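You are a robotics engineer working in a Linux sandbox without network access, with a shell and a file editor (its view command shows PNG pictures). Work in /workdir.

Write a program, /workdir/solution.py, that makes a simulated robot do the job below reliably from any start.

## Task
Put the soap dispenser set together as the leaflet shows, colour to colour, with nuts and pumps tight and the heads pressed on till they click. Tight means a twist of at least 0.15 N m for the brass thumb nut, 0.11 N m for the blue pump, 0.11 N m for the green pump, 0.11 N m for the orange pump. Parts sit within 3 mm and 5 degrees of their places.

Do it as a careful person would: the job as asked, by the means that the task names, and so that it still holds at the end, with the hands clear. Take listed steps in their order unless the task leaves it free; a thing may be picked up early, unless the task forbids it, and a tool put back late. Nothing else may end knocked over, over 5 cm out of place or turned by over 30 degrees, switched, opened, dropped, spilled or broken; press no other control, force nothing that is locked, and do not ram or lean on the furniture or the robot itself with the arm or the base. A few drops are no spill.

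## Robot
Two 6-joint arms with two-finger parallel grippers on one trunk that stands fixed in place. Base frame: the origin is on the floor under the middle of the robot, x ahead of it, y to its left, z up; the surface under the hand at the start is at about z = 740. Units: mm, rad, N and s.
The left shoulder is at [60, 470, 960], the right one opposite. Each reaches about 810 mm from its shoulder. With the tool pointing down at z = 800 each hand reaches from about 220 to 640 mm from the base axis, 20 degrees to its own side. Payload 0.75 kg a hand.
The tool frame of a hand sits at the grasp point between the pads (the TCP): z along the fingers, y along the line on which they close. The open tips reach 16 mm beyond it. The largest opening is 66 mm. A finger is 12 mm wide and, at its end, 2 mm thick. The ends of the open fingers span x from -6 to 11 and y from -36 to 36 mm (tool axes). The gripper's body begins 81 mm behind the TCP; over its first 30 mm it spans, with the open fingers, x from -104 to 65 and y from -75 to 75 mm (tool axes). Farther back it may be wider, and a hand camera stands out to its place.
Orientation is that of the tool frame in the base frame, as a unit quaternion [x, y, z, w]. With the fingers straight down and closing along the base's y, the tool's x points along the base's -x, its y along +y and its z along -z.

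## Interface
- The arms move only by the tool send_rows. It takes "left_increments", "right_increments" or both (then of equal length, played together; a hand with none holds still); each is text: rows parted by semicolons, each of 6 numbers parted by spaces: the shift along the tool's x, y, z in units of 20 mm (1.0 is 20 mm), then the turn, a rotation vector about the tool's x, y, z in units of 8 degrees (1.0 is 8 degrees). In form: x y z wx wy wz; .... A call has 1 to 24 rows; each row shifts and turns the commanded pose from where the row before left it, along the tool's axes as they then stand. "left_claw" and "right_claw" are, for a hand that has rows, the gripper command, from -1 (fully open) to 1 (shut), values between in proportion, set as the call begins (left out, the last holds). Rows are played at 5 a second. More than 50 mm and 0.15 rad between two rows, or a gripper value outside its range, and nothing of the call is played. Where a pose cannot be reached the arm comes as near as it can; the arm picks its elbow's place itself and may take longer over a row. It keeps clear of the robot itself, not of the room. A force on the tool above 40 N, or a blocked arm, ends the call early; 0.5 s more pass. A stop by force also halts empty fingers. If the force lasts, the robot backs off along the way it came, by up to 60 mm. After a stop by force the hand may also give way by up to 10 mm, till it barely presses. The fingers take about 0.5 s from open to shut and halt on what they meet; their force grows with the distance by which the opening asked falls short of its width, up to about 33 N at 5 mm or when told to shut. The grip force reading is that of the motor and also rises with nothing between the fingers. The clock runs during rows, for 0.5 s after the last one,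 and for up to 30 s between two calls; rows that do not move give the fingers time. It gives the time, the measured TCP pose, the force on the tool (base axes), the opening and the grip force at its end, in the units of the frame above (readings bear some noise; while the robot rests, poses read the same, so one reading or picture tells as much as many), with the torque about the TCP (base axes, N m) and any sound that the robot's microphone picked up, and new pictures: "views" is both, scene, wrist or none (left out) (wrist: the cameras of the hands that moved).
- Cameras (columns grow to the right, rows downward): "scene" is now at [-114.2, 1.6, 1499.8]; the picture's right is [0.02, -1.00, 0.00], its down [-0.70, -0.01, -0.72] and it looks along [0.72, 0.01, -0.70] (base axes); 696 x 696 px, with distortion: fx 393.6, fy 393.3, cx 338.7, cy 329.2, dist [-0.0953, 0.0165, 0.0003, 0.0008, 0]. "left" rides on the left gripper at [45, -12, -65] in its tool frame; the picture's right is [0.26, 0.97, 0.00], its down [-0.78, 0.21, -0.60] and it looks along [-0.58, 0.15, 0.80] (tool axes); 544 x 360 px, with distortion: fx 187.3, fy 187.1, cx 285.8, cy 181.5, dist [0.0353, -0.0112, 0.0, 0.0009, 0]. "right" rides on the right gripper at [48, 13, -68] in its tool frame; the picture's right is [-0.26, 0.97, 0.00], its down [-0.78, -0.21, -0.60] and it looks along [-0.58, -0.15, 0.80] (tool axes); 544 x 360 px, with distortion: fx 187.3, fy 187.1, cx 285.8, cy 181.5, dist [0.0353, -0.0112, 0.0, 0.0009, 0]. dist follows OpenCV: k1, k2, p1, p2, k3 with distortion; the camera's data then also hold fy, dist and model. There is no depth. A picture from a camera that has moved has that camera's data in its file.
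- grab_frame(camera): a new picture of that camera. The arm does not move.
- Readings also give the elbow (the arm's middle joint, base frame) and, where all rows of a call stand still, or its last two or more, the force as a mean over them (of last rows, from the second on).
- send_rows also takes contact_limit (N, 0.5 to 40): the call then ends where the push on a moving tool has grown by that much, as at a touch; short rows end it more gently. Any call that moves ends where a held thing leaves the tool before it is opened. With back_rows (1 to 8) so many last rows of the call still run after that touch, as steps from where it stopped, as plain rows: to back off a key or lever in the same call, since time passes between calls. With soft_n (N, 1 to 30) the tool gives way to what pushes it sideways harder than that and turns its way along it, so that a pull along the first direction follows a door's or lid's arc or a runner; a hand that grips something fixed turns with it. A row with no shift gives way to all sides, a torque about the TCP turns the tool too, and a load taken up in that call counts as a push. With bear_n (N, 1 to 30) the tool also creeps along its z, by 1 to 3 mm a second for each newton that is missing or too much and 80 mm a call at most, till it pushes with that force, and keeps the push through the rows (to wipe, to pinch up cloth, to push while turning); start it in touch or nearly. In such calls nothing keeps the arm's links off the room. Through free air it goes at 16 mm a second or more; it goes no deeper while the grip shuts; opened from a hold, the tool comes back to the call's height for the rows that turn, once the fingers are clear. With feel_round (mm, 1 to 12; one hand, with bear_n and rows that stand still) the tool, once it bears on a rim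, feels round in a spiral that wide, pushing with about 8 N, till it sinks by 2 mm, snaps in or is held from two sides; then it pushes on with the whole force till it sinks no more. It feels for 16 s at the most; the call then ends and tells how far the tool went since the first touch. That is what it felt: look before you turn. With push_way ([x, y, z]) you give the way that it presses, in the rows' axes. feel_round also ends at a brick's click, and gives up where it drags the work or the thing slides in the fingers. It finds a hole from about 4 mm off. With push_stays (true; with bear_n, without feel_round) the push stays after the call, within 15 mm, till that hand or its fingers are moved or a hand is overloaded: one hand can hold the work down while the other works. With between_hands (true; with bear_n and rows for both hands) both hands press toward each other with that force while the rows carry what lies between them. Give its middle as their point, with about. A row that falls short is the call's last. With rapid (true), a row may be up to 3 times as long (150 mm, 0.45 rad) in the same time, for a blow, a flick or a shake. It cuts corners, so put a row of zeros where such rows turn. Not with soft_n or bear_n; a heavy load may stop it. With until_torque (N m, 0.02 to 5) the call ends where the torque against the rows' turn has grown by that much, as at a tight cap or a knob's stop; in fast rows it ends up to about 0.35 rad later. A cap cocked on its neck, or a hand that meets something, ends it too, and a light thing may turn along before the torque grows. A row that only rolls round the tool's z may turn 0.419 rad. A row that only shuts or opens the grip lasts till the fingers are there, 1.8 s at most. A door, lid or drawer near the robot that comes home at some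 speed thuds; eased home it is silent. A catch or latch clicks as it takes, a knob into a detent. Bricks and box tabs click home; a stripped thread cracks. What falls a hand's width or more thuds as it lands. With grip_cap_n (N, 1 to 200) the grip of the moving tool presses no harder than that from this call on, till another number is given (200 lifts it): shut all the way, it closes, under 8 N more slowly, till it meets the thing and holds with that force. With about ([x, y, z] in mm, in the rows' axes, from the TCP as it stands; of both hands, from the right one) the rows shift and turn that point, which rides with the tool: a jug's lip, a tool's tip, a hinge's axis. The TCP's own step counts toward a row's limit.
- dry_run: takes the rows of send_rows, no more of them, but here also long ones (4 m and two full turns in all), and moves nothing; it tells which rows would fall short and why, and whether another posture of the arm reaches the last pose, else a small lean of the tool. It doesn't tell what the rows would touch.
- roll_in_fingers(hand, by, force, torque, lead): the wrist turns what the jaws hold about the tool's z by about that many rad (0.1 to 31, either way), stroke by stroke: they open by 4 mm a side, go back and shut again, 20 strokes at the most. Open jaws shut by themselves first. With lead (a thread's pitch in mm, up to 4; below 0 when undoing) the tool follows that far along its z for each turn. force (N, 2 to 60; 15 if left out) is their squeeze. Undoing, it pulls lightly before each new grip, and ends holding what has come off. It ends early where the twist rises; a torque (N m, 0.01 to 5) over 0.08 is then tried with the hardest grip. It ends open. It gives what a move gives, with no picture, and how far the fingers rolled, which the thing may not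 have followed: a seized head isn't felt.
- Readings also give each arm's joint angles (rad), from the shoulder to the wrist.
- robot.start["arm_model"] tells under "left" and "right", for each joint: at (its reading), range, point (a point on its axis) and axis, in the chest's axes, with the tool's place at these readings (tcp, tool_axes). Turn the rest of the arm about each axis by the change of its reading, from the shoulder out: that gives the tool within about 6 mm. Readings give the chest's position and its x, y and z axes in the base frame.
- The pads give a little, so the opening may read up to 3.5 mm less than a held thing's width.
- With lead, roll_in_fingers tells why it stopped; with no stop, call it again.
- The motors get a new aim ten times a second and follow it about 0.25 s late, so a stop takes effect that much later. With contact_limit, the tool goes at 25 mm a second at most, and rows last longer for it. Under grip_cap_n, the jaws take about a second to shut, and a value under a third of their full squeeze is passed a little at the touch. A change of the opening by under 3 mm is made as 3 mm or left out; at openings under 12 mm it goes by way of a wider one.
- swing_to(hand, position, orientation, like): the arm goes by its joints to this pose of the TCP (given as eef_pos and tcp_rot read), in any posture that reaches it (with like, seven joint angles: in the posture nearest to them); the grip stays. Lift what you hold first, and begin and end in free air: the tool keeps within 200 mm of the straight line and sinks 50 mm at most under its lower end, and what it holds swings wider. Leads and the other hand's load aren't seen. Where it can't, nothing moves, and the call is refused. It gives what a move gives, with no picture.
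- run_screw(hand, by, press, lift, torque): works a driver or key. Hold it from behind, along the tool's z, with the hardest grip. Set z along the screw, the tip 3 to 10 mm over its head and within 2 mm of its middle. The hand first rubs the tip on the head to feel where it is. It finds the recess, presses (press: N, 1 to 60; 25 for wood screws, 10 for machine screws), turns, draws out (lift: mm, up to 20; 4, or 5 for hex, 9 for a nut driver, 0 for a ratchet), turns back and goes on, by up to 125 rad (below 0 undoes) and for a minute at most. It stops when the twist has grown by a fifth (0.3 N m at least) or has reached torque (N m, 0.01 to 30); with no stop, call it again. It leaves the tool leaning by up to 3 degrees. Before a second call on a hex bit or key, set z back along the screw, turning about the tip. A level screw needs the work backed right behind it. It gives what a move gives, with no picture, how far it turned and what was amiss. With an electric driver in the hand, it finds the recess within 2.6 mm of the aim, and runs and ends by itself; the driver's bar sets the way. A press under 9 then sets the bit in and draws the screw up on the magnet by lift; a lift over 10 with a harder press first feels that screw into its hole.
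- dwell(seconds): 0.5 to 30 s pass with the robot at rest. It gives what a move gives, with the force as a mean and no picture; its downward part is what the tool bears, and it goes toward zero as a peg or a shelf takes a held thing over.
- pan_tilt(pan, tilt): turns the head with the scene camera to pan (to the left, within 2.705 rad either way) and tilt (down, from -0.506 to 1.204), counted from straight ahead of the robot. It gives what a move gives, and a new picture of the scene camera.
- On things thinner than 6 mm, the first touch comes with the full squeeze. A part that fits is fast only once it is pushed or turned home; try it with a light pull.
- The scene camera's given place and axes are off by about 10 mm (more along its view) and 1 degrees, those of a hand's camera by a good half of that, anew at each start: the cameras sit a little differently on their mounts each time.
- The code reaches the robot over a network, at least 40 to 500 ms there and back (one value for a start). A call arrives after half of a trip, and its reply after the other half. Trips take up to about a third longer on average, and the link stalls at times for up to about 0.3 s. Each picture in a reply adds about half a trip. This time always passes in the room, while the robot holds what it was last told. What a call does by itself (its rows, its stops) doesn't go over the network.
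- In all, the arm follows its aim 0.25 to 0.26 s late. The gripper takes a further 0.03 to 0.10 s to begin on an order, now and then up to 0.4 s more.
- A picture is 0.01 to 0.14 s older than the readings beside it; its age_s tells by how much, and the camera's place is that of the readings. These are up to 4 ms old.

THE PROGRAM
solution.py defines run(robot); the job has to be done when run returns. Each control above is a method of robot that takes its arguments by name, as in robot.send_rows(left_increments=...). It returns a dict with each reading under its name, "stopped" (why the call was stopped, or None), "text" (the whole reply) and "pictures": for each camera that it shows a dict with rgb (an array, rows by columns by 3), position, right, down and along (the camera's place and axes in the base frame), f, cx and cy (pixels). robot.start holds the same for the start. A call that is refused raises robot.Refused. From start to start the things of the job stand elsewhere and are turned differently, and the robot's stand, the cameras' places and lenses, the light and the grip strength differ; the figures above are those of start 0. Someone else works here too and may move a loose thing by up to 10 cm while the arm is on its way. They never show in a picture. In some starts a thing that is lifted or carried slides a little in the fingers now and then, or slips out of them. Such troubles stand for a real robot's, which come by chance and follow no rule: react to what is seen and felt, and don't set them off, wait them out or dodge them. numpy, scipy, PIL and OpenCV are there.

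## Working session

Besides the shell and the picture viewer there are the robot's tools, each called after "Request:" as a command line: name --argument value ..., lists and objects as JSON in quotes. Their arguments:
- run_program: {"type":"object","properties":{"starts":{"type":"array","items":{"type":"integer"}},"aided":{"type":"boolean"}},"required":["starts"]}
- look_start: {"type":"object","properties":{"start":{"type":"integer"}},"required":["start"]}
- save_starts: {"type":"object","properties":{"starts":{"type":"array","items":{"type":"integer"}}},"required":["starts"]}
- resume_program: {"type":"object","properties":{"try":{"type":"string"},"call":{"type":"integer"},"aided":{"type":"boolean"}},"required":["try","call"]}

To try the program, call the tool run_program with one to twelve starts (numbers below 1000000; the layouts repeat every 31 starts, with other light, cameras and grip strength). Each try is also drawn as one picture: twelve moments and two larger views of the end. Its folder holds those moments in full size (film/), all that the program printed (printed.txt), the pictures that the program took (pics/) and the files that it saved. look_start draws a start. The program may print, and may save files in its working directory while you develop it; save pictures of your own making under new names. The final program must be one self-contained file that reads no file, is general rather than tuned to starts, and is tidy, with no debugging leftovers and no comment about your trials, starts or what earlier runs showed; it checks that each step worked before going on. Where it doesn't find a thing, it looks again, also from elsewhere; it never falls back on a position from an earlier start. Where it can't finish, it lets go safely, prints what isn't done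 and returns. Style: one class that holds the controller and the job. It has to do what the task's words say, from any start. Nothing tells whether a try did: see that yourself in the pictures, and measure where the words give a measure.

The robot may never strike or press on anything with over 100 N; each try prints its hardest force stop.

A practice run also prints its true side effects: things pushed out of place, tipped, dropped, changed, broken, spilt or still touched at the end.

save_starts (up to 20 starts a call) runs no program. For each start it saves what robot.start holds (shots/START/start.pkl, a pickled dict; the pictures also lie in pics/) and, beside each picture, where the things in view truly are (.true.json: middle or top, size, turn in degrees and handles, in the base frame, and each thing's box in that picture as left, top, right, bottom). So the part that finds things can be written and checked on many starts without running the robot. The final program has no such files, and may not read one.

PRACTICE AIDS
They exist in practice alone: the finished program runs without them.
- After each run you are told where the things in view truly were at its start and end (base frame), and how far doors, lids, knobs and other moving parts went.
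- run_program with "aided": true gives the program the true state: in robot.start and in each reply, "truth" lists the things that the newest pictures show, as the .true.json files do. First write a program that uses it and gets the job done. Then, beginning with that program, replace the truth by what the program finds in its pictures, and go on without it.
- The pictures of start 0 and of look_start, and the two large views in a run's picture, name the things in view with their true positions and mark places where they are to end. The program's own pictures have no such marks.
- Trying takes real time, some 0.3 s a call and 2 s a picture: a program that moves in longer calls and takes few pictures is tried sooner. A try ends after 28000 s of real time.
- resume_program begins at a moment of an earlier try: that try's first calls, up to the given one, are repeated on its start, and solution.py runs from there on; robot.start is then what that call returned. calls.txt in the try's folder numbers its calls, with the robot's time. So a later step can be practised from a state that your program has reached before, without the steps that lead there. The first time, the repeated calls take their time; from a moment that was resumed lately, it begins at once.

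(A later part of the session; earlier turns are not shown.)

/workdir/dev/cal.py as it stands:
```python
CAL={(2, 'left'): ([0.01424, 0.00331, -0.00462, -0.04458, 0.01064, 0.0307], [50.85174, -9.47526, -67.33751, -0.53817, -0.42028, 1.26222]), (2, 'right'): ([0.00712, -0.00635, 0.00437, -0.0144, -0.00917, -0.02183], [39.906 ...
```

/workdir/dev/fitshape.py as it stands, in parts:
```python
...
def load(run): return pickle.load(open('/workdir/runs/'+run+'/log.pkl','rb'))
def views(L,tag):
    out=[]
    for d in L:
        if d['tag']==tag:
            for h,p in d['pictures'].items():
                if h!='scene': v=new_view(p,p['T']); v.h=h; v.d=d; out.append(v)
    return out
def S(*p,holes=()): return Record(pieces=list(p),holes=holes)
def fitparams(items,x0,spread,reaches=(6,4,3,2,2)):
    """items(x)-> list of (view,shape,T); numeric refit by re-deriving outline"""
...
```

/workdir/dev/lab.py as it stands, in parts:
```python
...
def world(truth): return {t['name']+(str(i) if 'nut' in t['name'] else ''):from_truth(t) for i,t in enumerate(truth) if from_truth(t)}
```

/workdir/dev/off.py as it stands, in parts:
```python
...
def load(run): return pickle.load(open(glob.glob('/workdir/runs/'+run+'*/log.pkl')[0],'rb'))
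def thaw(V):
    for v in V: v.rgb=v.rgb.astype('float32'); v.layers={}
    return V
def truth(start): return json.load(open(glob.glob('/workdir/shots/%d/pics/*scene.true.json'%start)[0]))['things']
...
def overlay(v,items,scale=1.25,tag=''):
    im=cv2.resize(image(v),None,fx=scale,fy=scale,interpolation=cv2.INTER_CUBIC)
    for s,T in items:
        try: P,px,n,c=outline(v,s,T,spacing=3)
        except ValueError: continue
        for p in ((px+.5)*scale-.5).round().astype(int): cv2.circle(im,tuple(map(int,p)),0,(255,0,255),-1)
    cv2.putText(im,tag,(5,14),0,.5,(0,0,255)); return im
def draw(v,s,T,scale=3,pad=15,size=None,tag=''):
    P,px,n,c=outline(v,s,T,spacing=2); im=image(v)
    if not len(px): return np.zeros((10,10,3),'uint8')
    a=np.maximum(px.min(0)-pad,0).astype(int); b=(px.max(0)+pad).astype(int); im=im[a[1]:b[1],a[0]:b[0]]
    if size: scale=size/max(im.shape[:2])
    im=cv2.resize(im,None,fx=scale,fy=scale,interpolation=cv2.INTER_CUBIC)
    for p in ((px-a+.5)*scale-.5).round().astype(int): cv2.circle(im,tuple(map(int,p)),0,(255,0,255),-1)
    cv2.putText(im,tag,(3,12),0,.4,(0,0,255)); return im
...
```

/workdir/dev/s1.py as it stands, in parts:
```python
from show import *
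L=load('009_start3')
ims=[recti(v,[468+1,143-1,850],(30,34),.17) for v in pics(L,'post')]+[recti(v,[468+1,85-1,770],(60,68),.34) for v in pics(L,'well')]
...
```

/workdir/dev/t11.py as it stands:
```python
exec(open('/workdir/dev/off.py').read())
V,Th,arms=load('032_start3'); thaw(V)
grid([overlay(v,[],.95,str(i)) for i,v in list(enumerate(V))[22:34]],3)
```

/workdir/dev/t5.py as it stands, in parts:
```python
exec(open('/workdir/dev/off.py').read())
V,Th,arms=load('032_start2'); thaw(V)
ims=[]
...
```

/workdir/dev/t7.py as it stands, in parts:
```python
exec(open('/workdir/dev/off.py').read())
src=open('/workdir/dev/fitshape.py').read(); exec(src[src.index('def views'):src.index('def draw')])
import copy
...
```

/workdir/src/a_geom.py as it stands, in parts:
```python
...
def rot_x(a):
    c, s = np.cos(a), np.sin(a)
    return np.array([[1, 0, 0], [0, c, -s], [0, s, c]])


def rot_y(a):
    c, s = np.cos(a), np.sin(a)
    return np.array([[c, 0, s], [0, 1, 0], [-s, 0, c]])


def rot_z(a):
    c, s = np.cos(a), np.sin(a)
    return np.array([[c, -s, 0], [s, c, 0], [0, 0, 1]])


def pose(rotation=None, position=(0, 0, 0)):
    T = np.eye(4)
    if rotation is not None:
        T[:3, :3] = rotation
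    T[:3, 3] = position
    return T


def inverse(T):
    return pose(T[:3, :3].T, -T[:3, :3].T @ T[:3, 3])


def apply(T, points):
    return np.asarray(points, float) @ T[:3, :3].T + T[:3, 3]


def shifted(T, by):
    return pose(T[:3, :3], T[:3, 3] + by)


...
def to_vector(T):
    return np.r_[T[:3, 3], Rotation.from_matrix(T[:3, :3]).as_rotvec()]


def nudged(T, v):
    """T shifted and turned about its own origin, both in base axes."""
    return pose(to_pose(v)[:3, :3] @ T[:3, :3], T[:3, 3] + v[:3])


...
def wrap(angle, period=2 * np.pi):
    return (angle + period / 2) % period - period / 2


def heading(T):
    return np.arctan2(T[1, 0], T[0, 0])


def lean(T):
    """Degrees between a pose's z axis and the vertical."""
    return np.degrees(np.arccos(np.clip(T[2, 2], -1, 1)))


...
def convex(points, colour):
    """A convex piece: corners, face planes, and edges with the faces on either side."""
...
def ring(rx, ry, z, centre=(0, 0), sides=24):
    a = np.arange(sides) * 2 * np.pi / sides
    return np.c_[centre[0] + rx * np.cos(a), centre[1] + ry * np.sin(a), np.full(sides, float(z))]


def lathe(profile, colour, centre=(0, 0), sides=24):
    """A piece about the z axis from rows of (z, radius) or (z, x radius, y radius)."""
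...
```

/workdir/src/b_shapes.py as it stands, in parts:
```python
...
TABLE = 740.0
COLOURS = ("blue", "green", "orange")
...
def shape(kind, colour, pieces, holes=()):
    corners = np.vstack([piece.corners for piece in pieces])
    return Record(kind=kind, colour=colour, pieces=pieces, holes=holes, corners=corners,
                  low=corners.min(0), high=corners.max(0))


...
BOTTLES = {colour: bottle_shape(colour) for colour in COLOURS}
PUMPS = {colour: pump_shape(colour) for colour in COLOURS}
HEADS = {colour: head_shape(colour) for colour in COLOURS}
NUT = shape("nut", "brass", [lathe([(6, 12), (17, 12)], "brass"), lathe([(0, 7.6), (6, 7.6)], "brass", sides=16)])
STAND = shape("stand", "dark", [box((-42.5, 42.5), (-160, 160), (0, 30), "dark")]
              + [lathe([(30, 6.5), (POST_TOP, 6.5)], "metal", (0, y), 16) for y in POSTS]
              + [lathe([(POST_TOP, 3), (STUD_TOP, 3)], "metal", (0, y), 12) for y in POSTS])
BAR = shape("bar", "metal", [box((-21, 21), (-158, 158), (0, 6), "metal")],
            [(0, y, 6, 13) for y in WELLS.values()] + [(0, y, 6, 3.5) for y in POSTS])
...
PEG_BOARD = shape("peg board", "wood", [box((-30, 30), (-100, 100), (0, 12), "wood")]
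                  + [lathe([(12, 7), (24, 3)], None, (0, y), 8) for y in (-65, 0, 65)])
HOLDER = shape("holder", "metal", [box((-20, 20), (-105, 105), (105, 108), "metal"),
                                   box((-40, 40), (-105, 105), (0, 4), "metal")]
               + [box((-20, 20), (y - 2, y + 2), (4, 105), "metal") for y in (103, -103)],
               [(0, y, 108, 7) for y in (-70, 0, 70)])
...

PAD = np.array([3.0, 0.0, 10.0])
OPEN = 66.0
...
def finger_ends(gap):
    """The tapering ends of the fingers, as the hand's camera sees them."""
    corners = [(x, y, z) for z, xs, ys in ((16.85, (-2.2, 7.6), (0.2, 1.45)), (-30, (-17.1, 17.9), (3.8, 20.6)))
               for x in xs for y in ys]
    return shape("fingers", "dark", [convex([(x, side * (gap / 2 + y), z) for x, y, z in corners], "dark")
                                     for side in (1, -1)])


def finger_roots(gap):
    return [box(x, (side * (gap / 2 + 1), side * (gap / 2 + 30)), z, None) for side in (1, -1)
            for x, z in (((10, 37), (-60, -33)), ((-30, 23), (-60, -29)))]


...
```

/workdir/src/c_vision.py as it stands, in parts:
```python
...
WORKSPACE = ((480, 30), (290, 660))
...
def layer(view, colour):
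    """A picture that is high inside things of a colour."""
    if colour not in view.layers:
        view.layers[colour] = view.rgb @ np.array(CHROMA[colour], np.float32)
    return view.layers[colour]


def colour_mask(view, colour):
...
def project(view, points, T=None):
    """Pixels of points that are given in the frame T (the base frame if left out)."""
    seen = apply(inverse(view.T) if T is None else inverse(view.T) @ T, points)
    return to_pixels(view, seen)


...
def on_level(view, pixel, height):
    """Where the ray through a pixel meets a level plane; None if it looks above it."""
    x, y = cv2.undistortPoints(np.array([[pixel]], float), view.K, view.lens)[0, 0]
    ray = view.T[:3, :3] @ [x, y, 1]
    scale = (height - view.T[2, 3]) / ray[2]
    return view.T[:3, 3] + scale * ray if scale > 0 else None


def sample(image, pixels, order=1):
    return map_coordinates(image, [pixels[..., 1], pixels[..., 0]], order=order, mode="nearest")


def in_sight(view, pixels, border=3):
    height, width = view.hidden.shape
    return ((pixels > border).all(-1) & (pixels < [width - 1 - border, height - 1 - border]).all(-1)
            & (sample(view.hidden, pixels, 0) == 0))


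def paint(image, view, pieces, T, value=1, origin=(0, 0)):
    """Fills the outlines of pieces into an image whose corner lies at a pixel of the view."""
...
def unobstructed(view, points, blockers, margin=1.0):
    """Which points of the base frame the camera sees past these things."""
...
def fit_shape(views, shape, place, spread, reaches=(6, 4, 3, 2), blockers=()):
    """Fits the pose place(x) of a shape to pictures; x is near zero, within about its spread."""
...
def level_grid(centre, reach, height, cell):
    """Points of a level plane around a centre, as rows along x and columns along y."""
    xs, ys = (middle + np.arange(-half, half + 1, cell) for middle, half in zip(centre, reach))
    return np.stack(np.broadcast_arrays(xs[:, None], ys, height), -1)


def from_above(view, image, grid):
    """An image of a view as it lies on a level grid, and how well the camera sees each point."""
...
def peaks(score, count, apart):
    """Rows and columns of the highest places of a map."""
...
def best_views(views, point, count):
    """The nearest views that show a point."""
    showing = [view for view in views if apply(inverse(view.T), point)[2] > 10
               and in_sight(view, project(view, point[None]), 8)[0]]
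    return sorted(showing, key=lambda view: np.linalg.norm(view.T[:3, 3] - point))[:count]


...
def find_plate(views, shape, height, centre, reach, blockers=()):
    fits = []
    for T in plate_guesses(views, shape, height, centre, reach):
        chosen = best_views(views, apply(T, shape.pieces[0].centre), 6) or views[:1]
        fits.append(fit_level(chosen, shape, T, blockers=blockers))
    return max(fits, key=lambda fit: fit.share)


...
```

View /workdir/v/m.png

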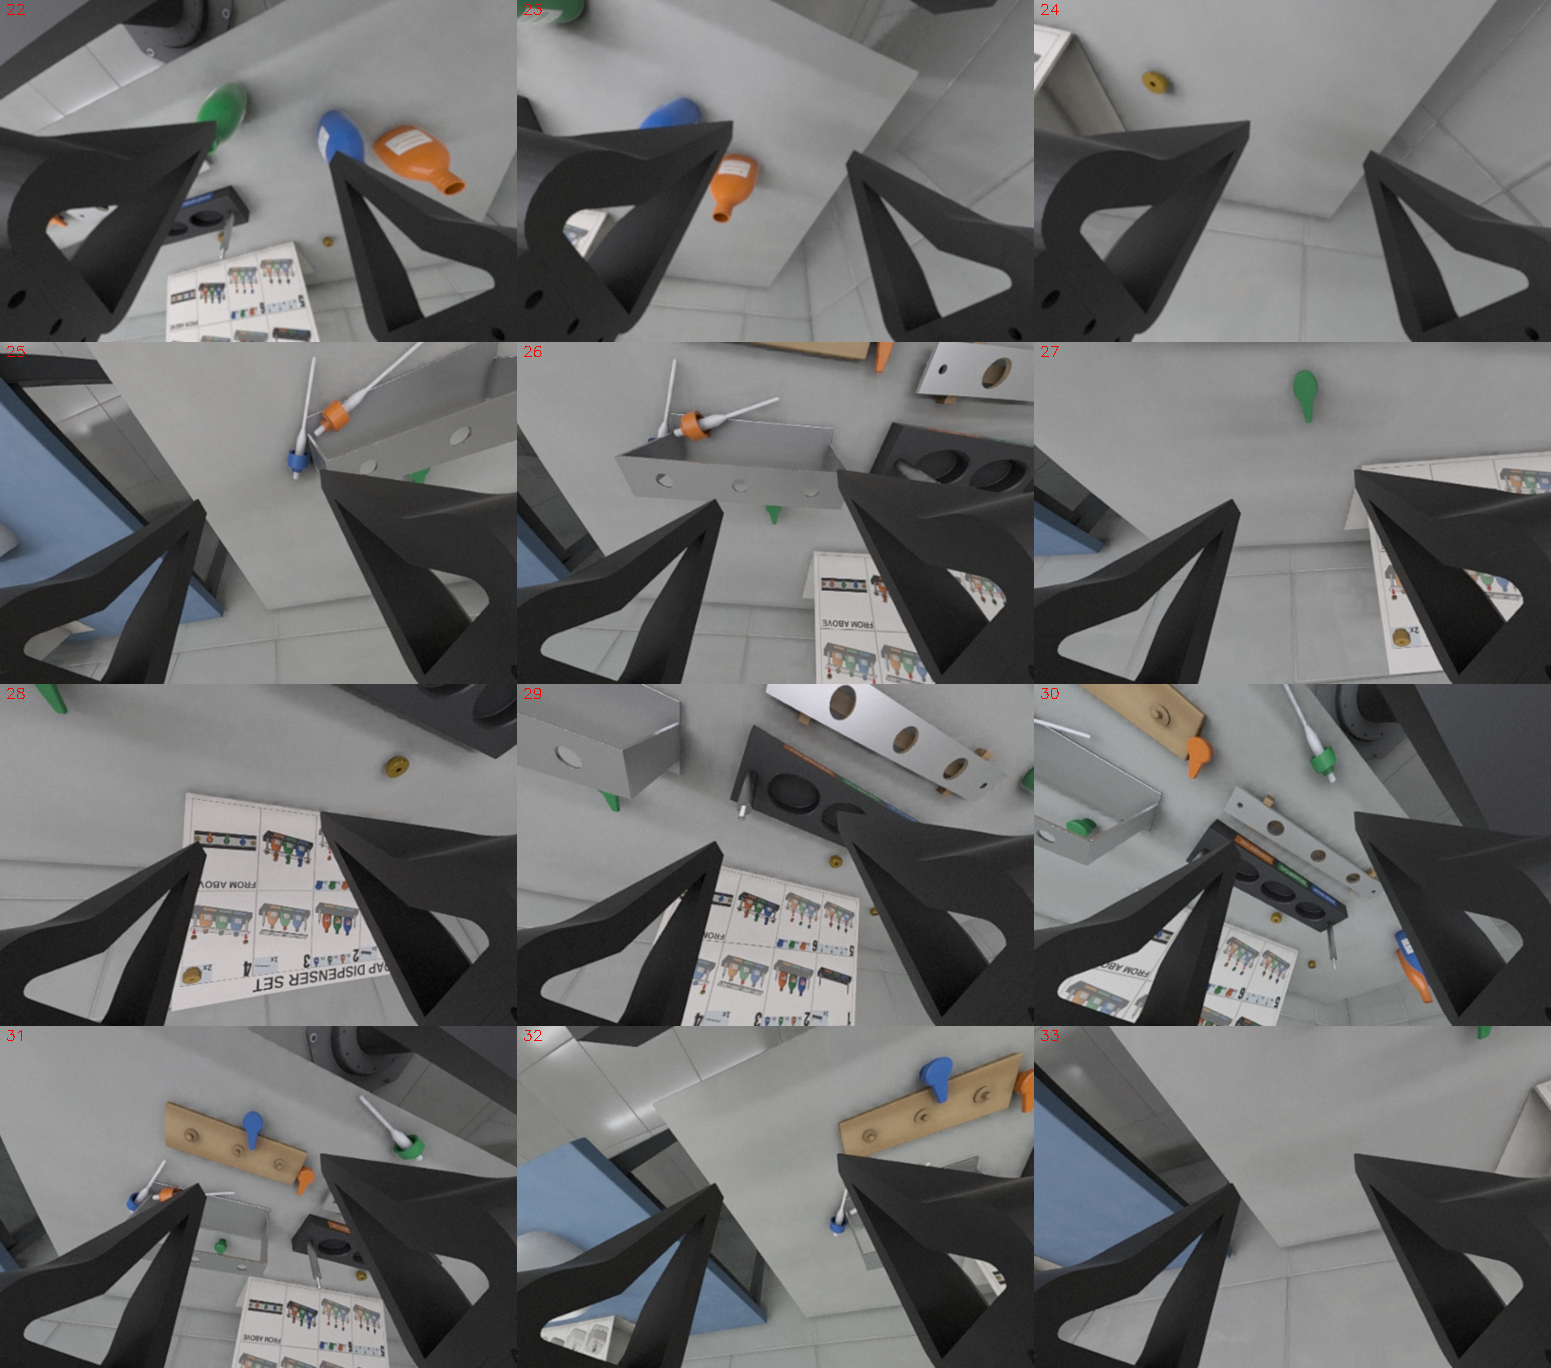

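```bash
cd /workdir && python3 - <<'EOF'
s=open('src/b_shapes.py').read()
s=s.replace('''PAD = np.array''','''RESTING = {"bottle": [pose(), pose(rot_y(np.pi / 2), (0, 0, 23.3))],
           "nut": [pose(), pose(rot_x(np.pi), (0, 0, 17)), pose(rot_y(np.pi / 2), (0, 0, 12))],
           "pump": [pose(rot_y(1.54), (0, 0, 14.8))],
           "head": [pose(), pose(rot_x(np.pi), (0, 0, 23)), pose(rot_y(0.5), (0, 0, 3.9))]
           + [pose(rot_y(0.29) @ rot_x(side * np.pi / 2), (0, 0, 13)) for side in (1, -1)]}

PAD = np.array''')
s=s.replace('''    return Record(kind=kind, colour=colour, pieces=pieces, holes=holes, corners=corners,
                  low=corners.min(0), high=corners.max(0))''','''    coloured = [piece for piece in pieces if piece.colour == colour]
    middle = np.average([piece.centre for piece in coloured], 0, [piece.half.prod() for piece in coloured])
    return Record(kind=kind, colour=colour, pieces=pieces, holes=holes, corners=corners,
                  low=corners.min(0), high=corners.max(0), coloured=coloured, middle=middle)''')
open('src/b_shapes.py','w').write(s)
EOF
cat > src/c_wsearch.py <<'EOF'
def ground(things, point):
    """The height of the table, or of a low plate on it, under a point."""
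    tops = [TABLE]
    for thing in things:
        local = apply(inverse(thing.T), point)
        tops += [thing.T[2, 3] + piece.centre[2] + piece.half[2] for piece in thing.shape.pieces
                 if piece.half[:2].min() > 15 and piece.centre[2] < 20 and thing.shape.kind not in RESTING
                 and (np.abs(local - piece.centre)[:2] < piece.half[:2]).all() and piece.half[2] < 20]
    return max(tops)


def unexplained(view, colour, things):
    """The pixels of a colour that no known thing accounts for, and the pixels that can't tell."""
    known = np.zeros_like(view.hidden)
    for thing in things:
        if thing.shape.colour == colour or thing.shape.kind == "stand":
            paint(known, view, thing.shape.coloured, thing.T)
    known = cv2.dilate(known, np.ones((5, 5), np.uint8)) | view.hidden
    return colour_mask(view, colour) & (1 - known), known


def colour_spots(views, masks, height, centre, reach, count):
    """Places on a level plane that show a colour in most of the views."""
    grid = level_grid(centre, reach, height, 3.0)
    total, seen = 0, 0.6
    for view, (mask, known) in zip(views, masks):
        image, weight = from_above(view, np.dstack([mask, 1 - known]).astype(np.float32), grid)
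        total, seen = total + weight * image[..., 0], seen + weight * image[..., 1]
    score = cv2.GaussianBlur(total / seen, (0, 0), 2.0)
    return [grid[i, j] for i, j in peaks(score, count, 8) if score[i, j] > max(0.06, 0.3 * score.max())]


def overlap(view, mask, known, shape, T):
    """How well a pose's coloured outline covers the pixels near it, and the shift that would centre it on them."""
    middle = apply(T, shape.middle)
    scale = view.K[0, 0] / apply(inverse(view.T), middle)[2]
    pixel, half = project(view, middle), int(scale * (shape.coloured[0].radius + 22)) + 3
    corner = np.maximum(pixel.astype(int) - half, 0)
    window = np.s_[corner[1]:int(pixel[1]) + half, corner[0]:int(pixel[0]) + half]
    seen, free = mask[window], 1 - known[window]
    drawn = paint(np.zeros_like(seen), view, shape.coloured, T, origin=corner)
    if not seen.any() or not (drawn & free).any():
        return 0.0, np.zeros(3)
    shift = np.mean(np.nonzero(seen), 1) - np.mean(np.nonzero(drawn & free), 1)
    shift = np.clip(shift, -7 * scale, 7 * scale)
    drawn = np.roll(drawn, shift.round().astype(int), (0, 1)) & free
    moved = on_level(view, pixel + shift[::-1], middle[2])
    return (drawn & seen).sum() / (drawn | seen).sum(), np.zeros(3) if moved is None else moved - middle


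def tube_contrast(views, poses):
    """For each pose of a pump, how much brighter the views are along its tube than beside it."""
    line = np.array([(0, y, z) for y in (0, 6, -6) for z in range(-95, -20, 5)])
    points = np.array([apply(T, line) for T in poses])
    ridges = []
    for view in views:
        pixels = project(view, points)
        tube, left, right = np.split(sample(layer(view, "white"), pixels), 3, 1)
        ridges.append(np.clip((tube - np.maximum(left, right)) / 20, 0, 1) * in_sight(view, pixels[:, :tube.shape[1]]))
    return np.mean(ridges, (0, 2))


def fit_part(views, shape, T, spread=(4, 4, 3, 0.05, 0.05, 0.2), **options):
    """Fits the whole pose of a part, turning it about its middle."""
    middle = pose(None, shape.middle)
    return fit_shape(views, shape, lambda x: nudged(T @ middle, x) @ inverse(middle), spread, **options)


def part_guesses(views, masks, shape, spot, floor):
    """The ways of lying at a spot that best explain the colour there."""
    turns = np.radians(np.arange(0, 180 if shape.kind == "bottle" else 360, 5 if shape.kind == "pump" else 20))
    guesses = []
    for rest in RESTING[shape.kind]:
        poses = [pose(rot_z(turn)) @ rest for turn in (turns[:1] if shape is NUT and abs(rest[2, 2]) > 0.9 else turns)]
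        poses = [shifted(T, np.r_[(spot - apply(T, shape.middle))[:2], floor]) for T in poses]
        bonus = tube_contrast(views, poses) if shape.kind == "pump" else np.zeros(len(poses))
        for k in np.argsort(-bonus)[:18]:
            covers, shifts = zip(*(overlap(view, *mask, shape, poses[k]) for view, mask in zip(views, masks)))
            guesses.append((np.mean(covers) + bonus[k], shifted(poses[k], np.average(shifts, 0, np.add(covers, 0.01)))))
    chosen = []
    for _, T in sorted(guesses, key=lambda guess: -guess[0]):
        if len(chosen) < 4 and all(np.linalg.norm(to_vector(inverse(T) @ other)[3:]) > 0.5 for other in chosen):
            chosen.append(T)
    return chosen


def find_part(views, shape, things, centre, reach):
    """The pose of a part that is none of the known things, with a score from 0 to 1; None if no colour shows."""
    masks = [unexplained(view, shape.colour, things) for view in views]
    heights = (TABLE + 70, TABLE + 25) if shape.kind == "bottle" else (TABLE + 15,)
    fits = []
    for spot in [spot for height in heights for spot in colour_spots(views, masks, height, centre, reach, 4)]:
        showing = [k for k in np.argsort([np.linalg.norm(view.T[:3, 3] - spot) for view in views])
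                   if best_views([views[k]], spot, 1) and sample(masks[k][0], project(views[k], spot[None] + 3 * ring(1, 1, 0, sides=6)), 0).any()][:4]
        near, near_masks = [views[k] for k in showing], [masks[k] for k in showing]
        for T in part_guesses(near, near_masks, shape, spot, ground(things, spot)) if near else ():
            fit = fit_part(near, shape, T, reaches=(5, 3, 2), blockers=things)
            fit.cover = np.mean([overlap(view, *mask, shape, fit.T)[0] for view, mask in zip(near, near_masks)])
            fit.score = fit.share * fit.cover
            fits.append(fit)
    return max(fits, key=lambda fit: fit.score, default=None)

EOF
cat > dev/t12.py <<'EOF'
exec(open('/workdir/dev/off.py').read())
ims=[]
for st in (2,3):
    V,Th,arms=load('032_start%d'%st); thaw(V); W=world(truth(st))
    things={'stand':Record(shape=STAND,T=Th['stand'])}
    for n,s,z in (('neck bar',BAR,756),('peg board',PEG_BOARD,740),('pump holder',HOLDER,740)):
        t0=time.time(); f=find_plate(V,s,z,*WORKSPACE,blockers=list(things.values())); things[n]=Record(shape=s,T=f.T)
        print(n,f.T[:3,3]-W[n].T[:3,3],round(np.degrees(wrap(heading(f.T)-heading(W[n].T),np.pi)),1),round(f.share,2),round(time.time()-t0,1))
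    for n,s in [(c+' dispenser bottle',BOTTLES[c]) for c in COLOURS]+[('nut1',NUT),('nut2',NUT)]+[(c+' pump',PUMPS[c]) for c in COLOURS]+[(c+' pump head',HEADS[c]) for c in COLOURS]:
        t0=time.time(); f=find_part(V,s,list(things.values()),*WORKSPACE)
        if f is None: print(n,None); continue
        things[n]=Record(shape=s,T=f.T); c=(s.low+s.high)/2
        w=min((w for w in W.values() if w.shape is s),key=lambda w:np.linalg.norm(w.T[:3,3]-f.T[:3,3]))
        print(n,apply(f.T,c)-apply(w.T,c),round(lean(f.T)),round(np.degrees(wrap(heading(f.T)-heading(w.T))),1),'share %.2f cover %.2f'%(f.share,f.cover),round(time.time()-t0,1))
        ims.append(draw(best_views(V,apply(f.T,s.middle),1)[0],s,f.T,size=240,tag=n))
grid(ims,6)
EOF
python3 dev/t12.py
```

```text
neck bar [ 2.45  1.78 -0.22] 0.2 0.78 1.0
peg board [1.74 0.58 0.33] -0.3 0.64 0.8
pump holder [2.44 0.71 0.36] 0.1 0.55 1.5
blue dispenser bottle [ 1.31  3.9  -2.3 ] 2 6.0 share 0.71 cover 0.68 2.0
green dispenser bottle [ 5.43  0.47 -0.17] 0 173.5 share 0.37 cover 0.67 2.0
orange dispenser bottle [-0.72 13.71  0.77] 5 172.4 share 0.51 cover 0.68 2.1
nut1 [-1.67  3.67  4.29] 179 32.6 share 0.76 cover 0.76 0.5
nut2 [1.22 3.45 3.78] 91 -48.8 share 0.48 cover 0.79 0.3
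blue pump [-2.14  3.27 -2.15] 86 170.4 share 0.42 cover 0.66 0.6
green pump [ 0.   -0.19  3.39] 81 -97.8 share 0.38 cover 0.75 0.9
orange pump [ 2.44  0.52 -2.03] 88 167.5 share 0.87 cover 0.69 0.9
blue pump head [3.55 1.17 2.4 ] 3 0.3 share 0.62 cover 0.59 0.7
green pump head [ 2.69 -0.05  0.1 ] 3 -0.2 share 0.52 cover 0.80 0.8
orange pump head [1.28 2.24 0.13] 1 -3.6 share 0.70 cover 0.84 0.7
neck bar [ 3.9   1.42 -0.24] 0.1 0.81 0.8
peg board [ 5.24  2.15 -1.  ] 0.1 0.67 0.8
pump holder [ 4.98  0.67 -0.52] 0.1 0.55 1.4
blue dispenser bottle [ 3.99  4.84 -0.69] 6 -175.2 share 0.68 cover 0.56 1.8
green dispenser bottle [2.79 1.5  0.97] 1 3.5 share 0.44 cover 0.72 2.1
orange dispenser bottle [2.9  0.33 2.09] 1 -174.1 share 0.62 cover 0.63 2.1
nut1 [4.79 2.88 2.91] 90 173.1 share 0.77 cover 0.69 0.5
nut2 [6.31 1.35 3.32] 89 160.5 share 0.64 cover 0.76 0.4
blue pump [ 3.61  0.28 -1.9 ] 89 156.8 share 0.85 cover 0.49 0.6
green pump [4.42 0.36 0.  ] 88 -167.8 share 0.66 cover 0.75 0.9
orange pump [ 5.09  0.98 -3.36] 87 -173.1 share 0.85 cover 0.50 0.9
blue pump head [5.53 1.56 0.75] 3 0.7 share 0.80 cover 0.75 0.5
green pump head [9.19 1.54 3.09] 177 -1.4 share 0.59 cover 0.70 0.8
orange pump head [4.81 1.09 0.13] 0 0.2 share 0.85 cover 0.61 0.8
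```

View /workdir/v/m.png

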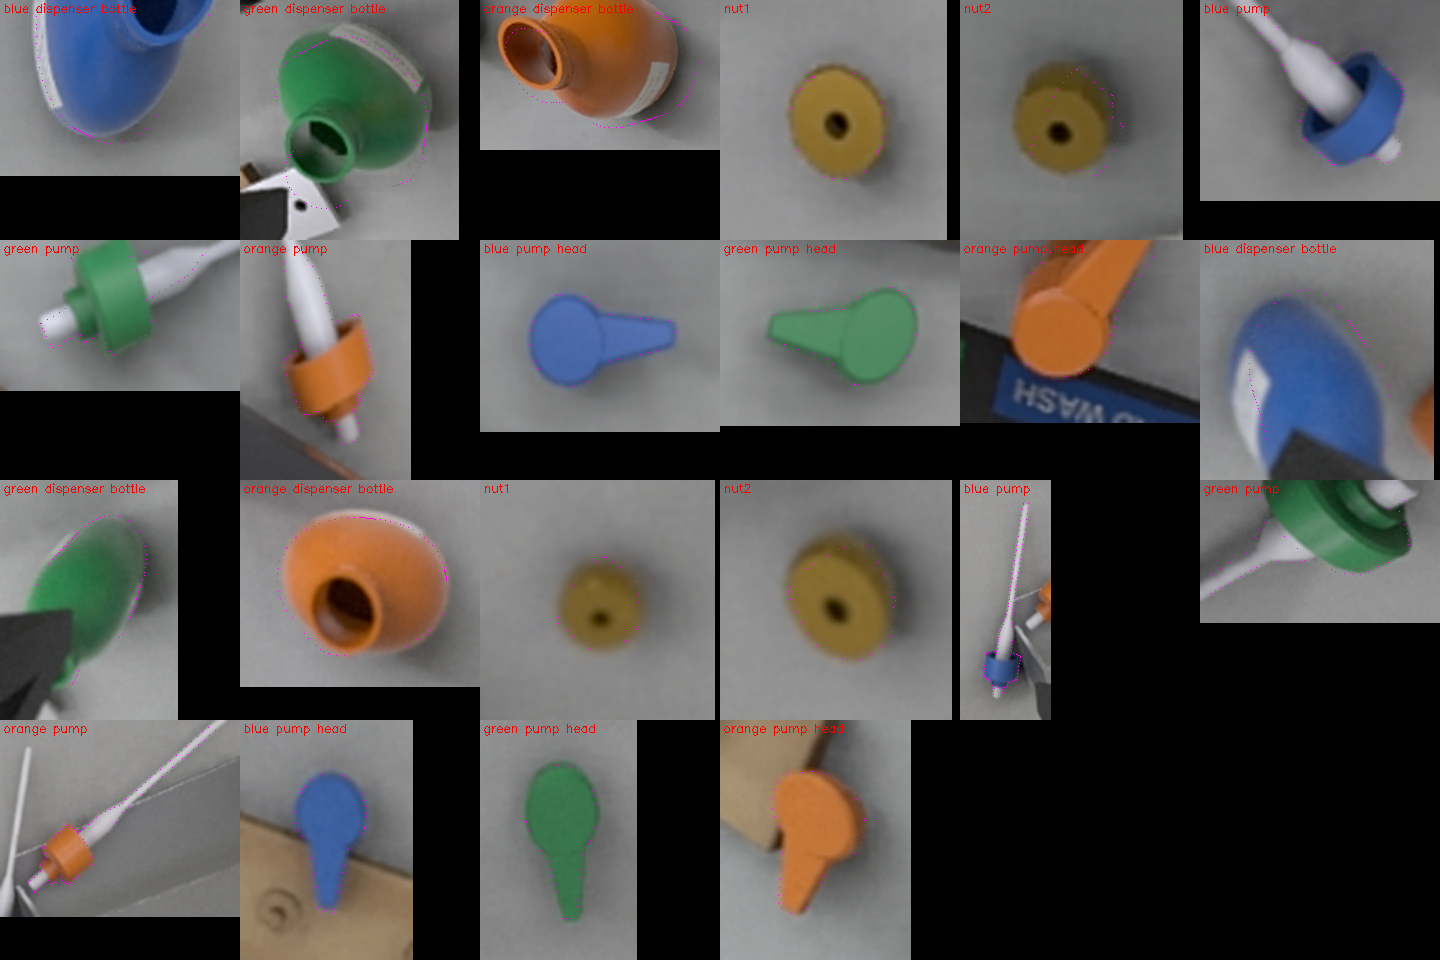

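```bash
cd /workdir && df -h . | tail -1 && cat > dev/t13.py <<'EOF'
exec(open('/workdir/dev/off.py').read())
src=open('/workdir/dev/fitshape.py').read(); exec(src[src.index('def views'):src.index('def S(')])
L=load('009_start3'); V=views(L,'bottle'); W=world(truth(3)); ims=[]
print(len(V))
lab=lambda hw,z0,z1:convex([(s*(23.6*np.sqrt(1-(y/34.8)**2)),y,z) for s in(1,-1) for y in np.linspace(-hw,hw,9) for z in (z0,z1)],'white')
for v in V[:8]:
    n=min((n for n in W if 'bottle' in n),key=lambda n:np.linalg.norm(W[n].T[:3,3]-v.T[:3,3])); w=W[n]
    f=fit_part([v],w.shape,w.T,(5,5,1,.01,.01,.05),reaches=(9,6,4,3,2)); print(n,f.x,f.share)
    im=overlay(v,[(w.shape,f.T)],1.4)
    pts=np.array([(s*23.3*np.sqrt(1-(y/34.5)**2),y,z) for s in(1,-1) for y in np.arange(-30,31,10) for z in range(10,61,10)])
    eye=apply(inverse(f.T),v.T[:3,3]); pts=pts[((eye-pts)[:,:2]*pts[:,:2]/[23.3**2,34.5**2]).sum(1)>0]
    for p in ((project(v,pts,f.T)+.5)*1.4-.5).round().astype(int): cv2.circle(im,tuple(map(int,p)),1,(0,255,255),-1)
    ims.append(im)
grid(ims[:4],2)
EOF
python3 dev/t13.py
```

```text
/dev/vda        252G  2.1G   80G   3% /
5
green dispenser bottle [ 2.99 -1.57 -0.85  0.   -0.    0.02] 0.41190148615369615
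blue dispenser bottle [0. 0. 0. 0. 0. 0.] 0.0
green dispenser bottle [ 3.33  0.29 -1.17  0.   -0.01 -0.02] 0.5705276385456526
green dispenser bottle [ 0.81  0.18 -0.58  0.   -0.    0.02] 0.49599838897192794
blue dispenser bottle [ 3.88 -2.25  0.19 -0.01  0.    0.  ] 0.4390864846645257
```

View /workdir/v/m.png

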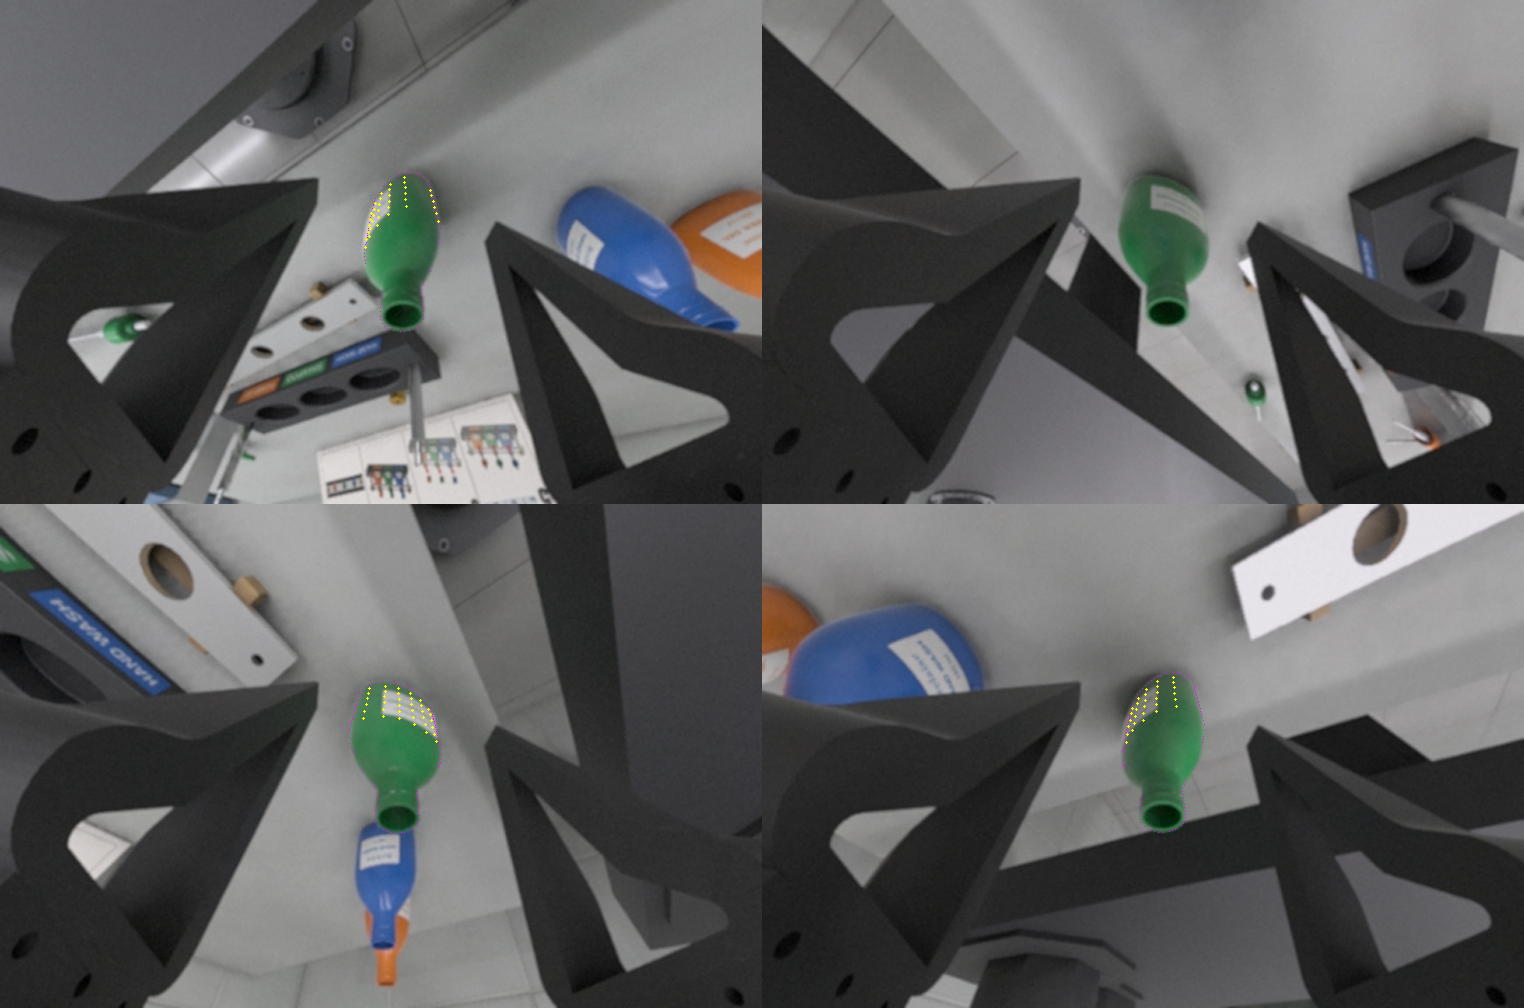

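```bash
cd /workdir && cat > dev/t13.py <<'EOF'
exec(open('/workdir/dev/off.py').read())
src=open('/workdir/dev/fitshape.py').read(); exec(src[src.index('def views'):src.index('def draw(')])
items0=[]
lab=convex([(s*(23.9*np.sqrt(1-(y/35.)**2)),y,z) for s in(1,-1) for y in np.linspace(-22,22,9) for z in (12,52)],None)
for st,run in ((3,'009_start3'),(2,'032_start2'),(3,'032_start3')):
    W=world(truth(st))
    if '009' in run:
        V=[v for t in ('bottle','nut','post','well') for v in views(load(run),t)]
        for v in V:
            T=v.T; v.T=v.d['mount'][v.h]; paint(v.hidden,v,finger_ends(v.d['gap'][v.h]).pieces+finger_roots(v.d['gap'][v.h]),np.eye(4)); v.hidden=cv2.dilate(v.hidden,np.ones((9,9),'uint8')); v.T=T
    else: V=thaw(load(run)[0])
    for n,w in W.items():
        if 'bottle' not in n: continue
        others=[o for k,o in W.items() if k!=n and 'pump' not in k]
        sh=shape('bottle',w.shape.colour,w.shape.pieces+[lab])
        for v in V:
            c=apply(w.T,(0,0,60)); d=np.linalg.norm(v.T[:3,3]-c)
            if d<330 and all(best_views([v],apply(w.T,(0,0,z)),1) for z in (0,60,120)) and unobstructed(v,c[None],others)[0] and (v.T[2,3]-c[2])/d<.85:
                f=fit_part([v],sh,w.T,(5,5,1,.01,.01,.03),reaches=(9,6,4,3,2),blockers=others)
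                if f.share>.35: items0.append((v,w.shape.colour,f.T,round(d),round(f.share,2)))
print([i[3:] for i in items0])
items0=items0[:14]
Z=[0,5,12,56,64,72,79,86,92,97,101,120]
rx=np.interp(Z,[0,58,72,84,96],[23.3,23.3,21.5,17,11.2]); ry=np.interp(Z,[0,58,72,84,96],[34.5,34.5,28.5,21,11.2])
n=len(Z)
def mk(x,c): return S(*[lathe([(Z[k],x[k],x[n+k]),(Z[k+1],x[k+1],x[n+k+1])],c,sides=32) for k in range(n-1)],lab)
import functools
mkc=functools.lru_cache(None)(lambda t,c:mk(t,c))
def items(x): return [(v,mkc(tuple(x[:2*n]),c),nudged(T,np.r_[x[2*n+3*i:][:3],0,0,0])) for i,(v,c,T,_,_) in enumerate(items0)]
x,sd=fitparams(items,np.r_[rx,ry,np.zeros(3*len(items0))],np.r_[[2.]*(2*n),[1,1,.7]*len(items0)],(4,3,2))
print(np.c_[Z,x[:n],x[n:2*n],sd[:n],sd[n:2*n]])
grid([draw(*it,size=360) for it in items(x)[:8]],4)
EOF
time python3 dev/t13.py
```

```text
[(301, np.float64(0.78)), (178, np.float64(0.47)), (178, np.float64(0.4)), (177, np.float64(0.56)), (177, np.float64(0.57)), (173, np.float64(0.38)), (311, np.float64(0.66)), (318, np.float64(0.53)), (258, np.float64(0.82)), (286, np.float64(0.87))]
med 0.13
[[  0.    23.04  33.65   0.36   0.47]
 [  5.    23.72  34.98   1.73   0.74]
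 [ 12.    23.    34.3    1.34   0.26]
 [ 56.    23.44  35.53   0.63   0.63]
 [ 64.    22.34  31.18   0.72   0.84]
 [ 72.    21.5   28.5    2.     2.  ]
 [ 79.    19.13  24.33   0.42   0.79]
 [ 86.    16.54  19.38   0.56   2.  ]
 [ 92.    13.56  14.26   0.82   0.83]
 [ 97.    11.2   11.2    2.     2.  ]
 [101.    11.13  10.92   0.15   0.16]
 [120.    10.97  10.97   0.18   0.18]]
real	0m7.401s
user	0m8.107s
sys	0m0.282s
```

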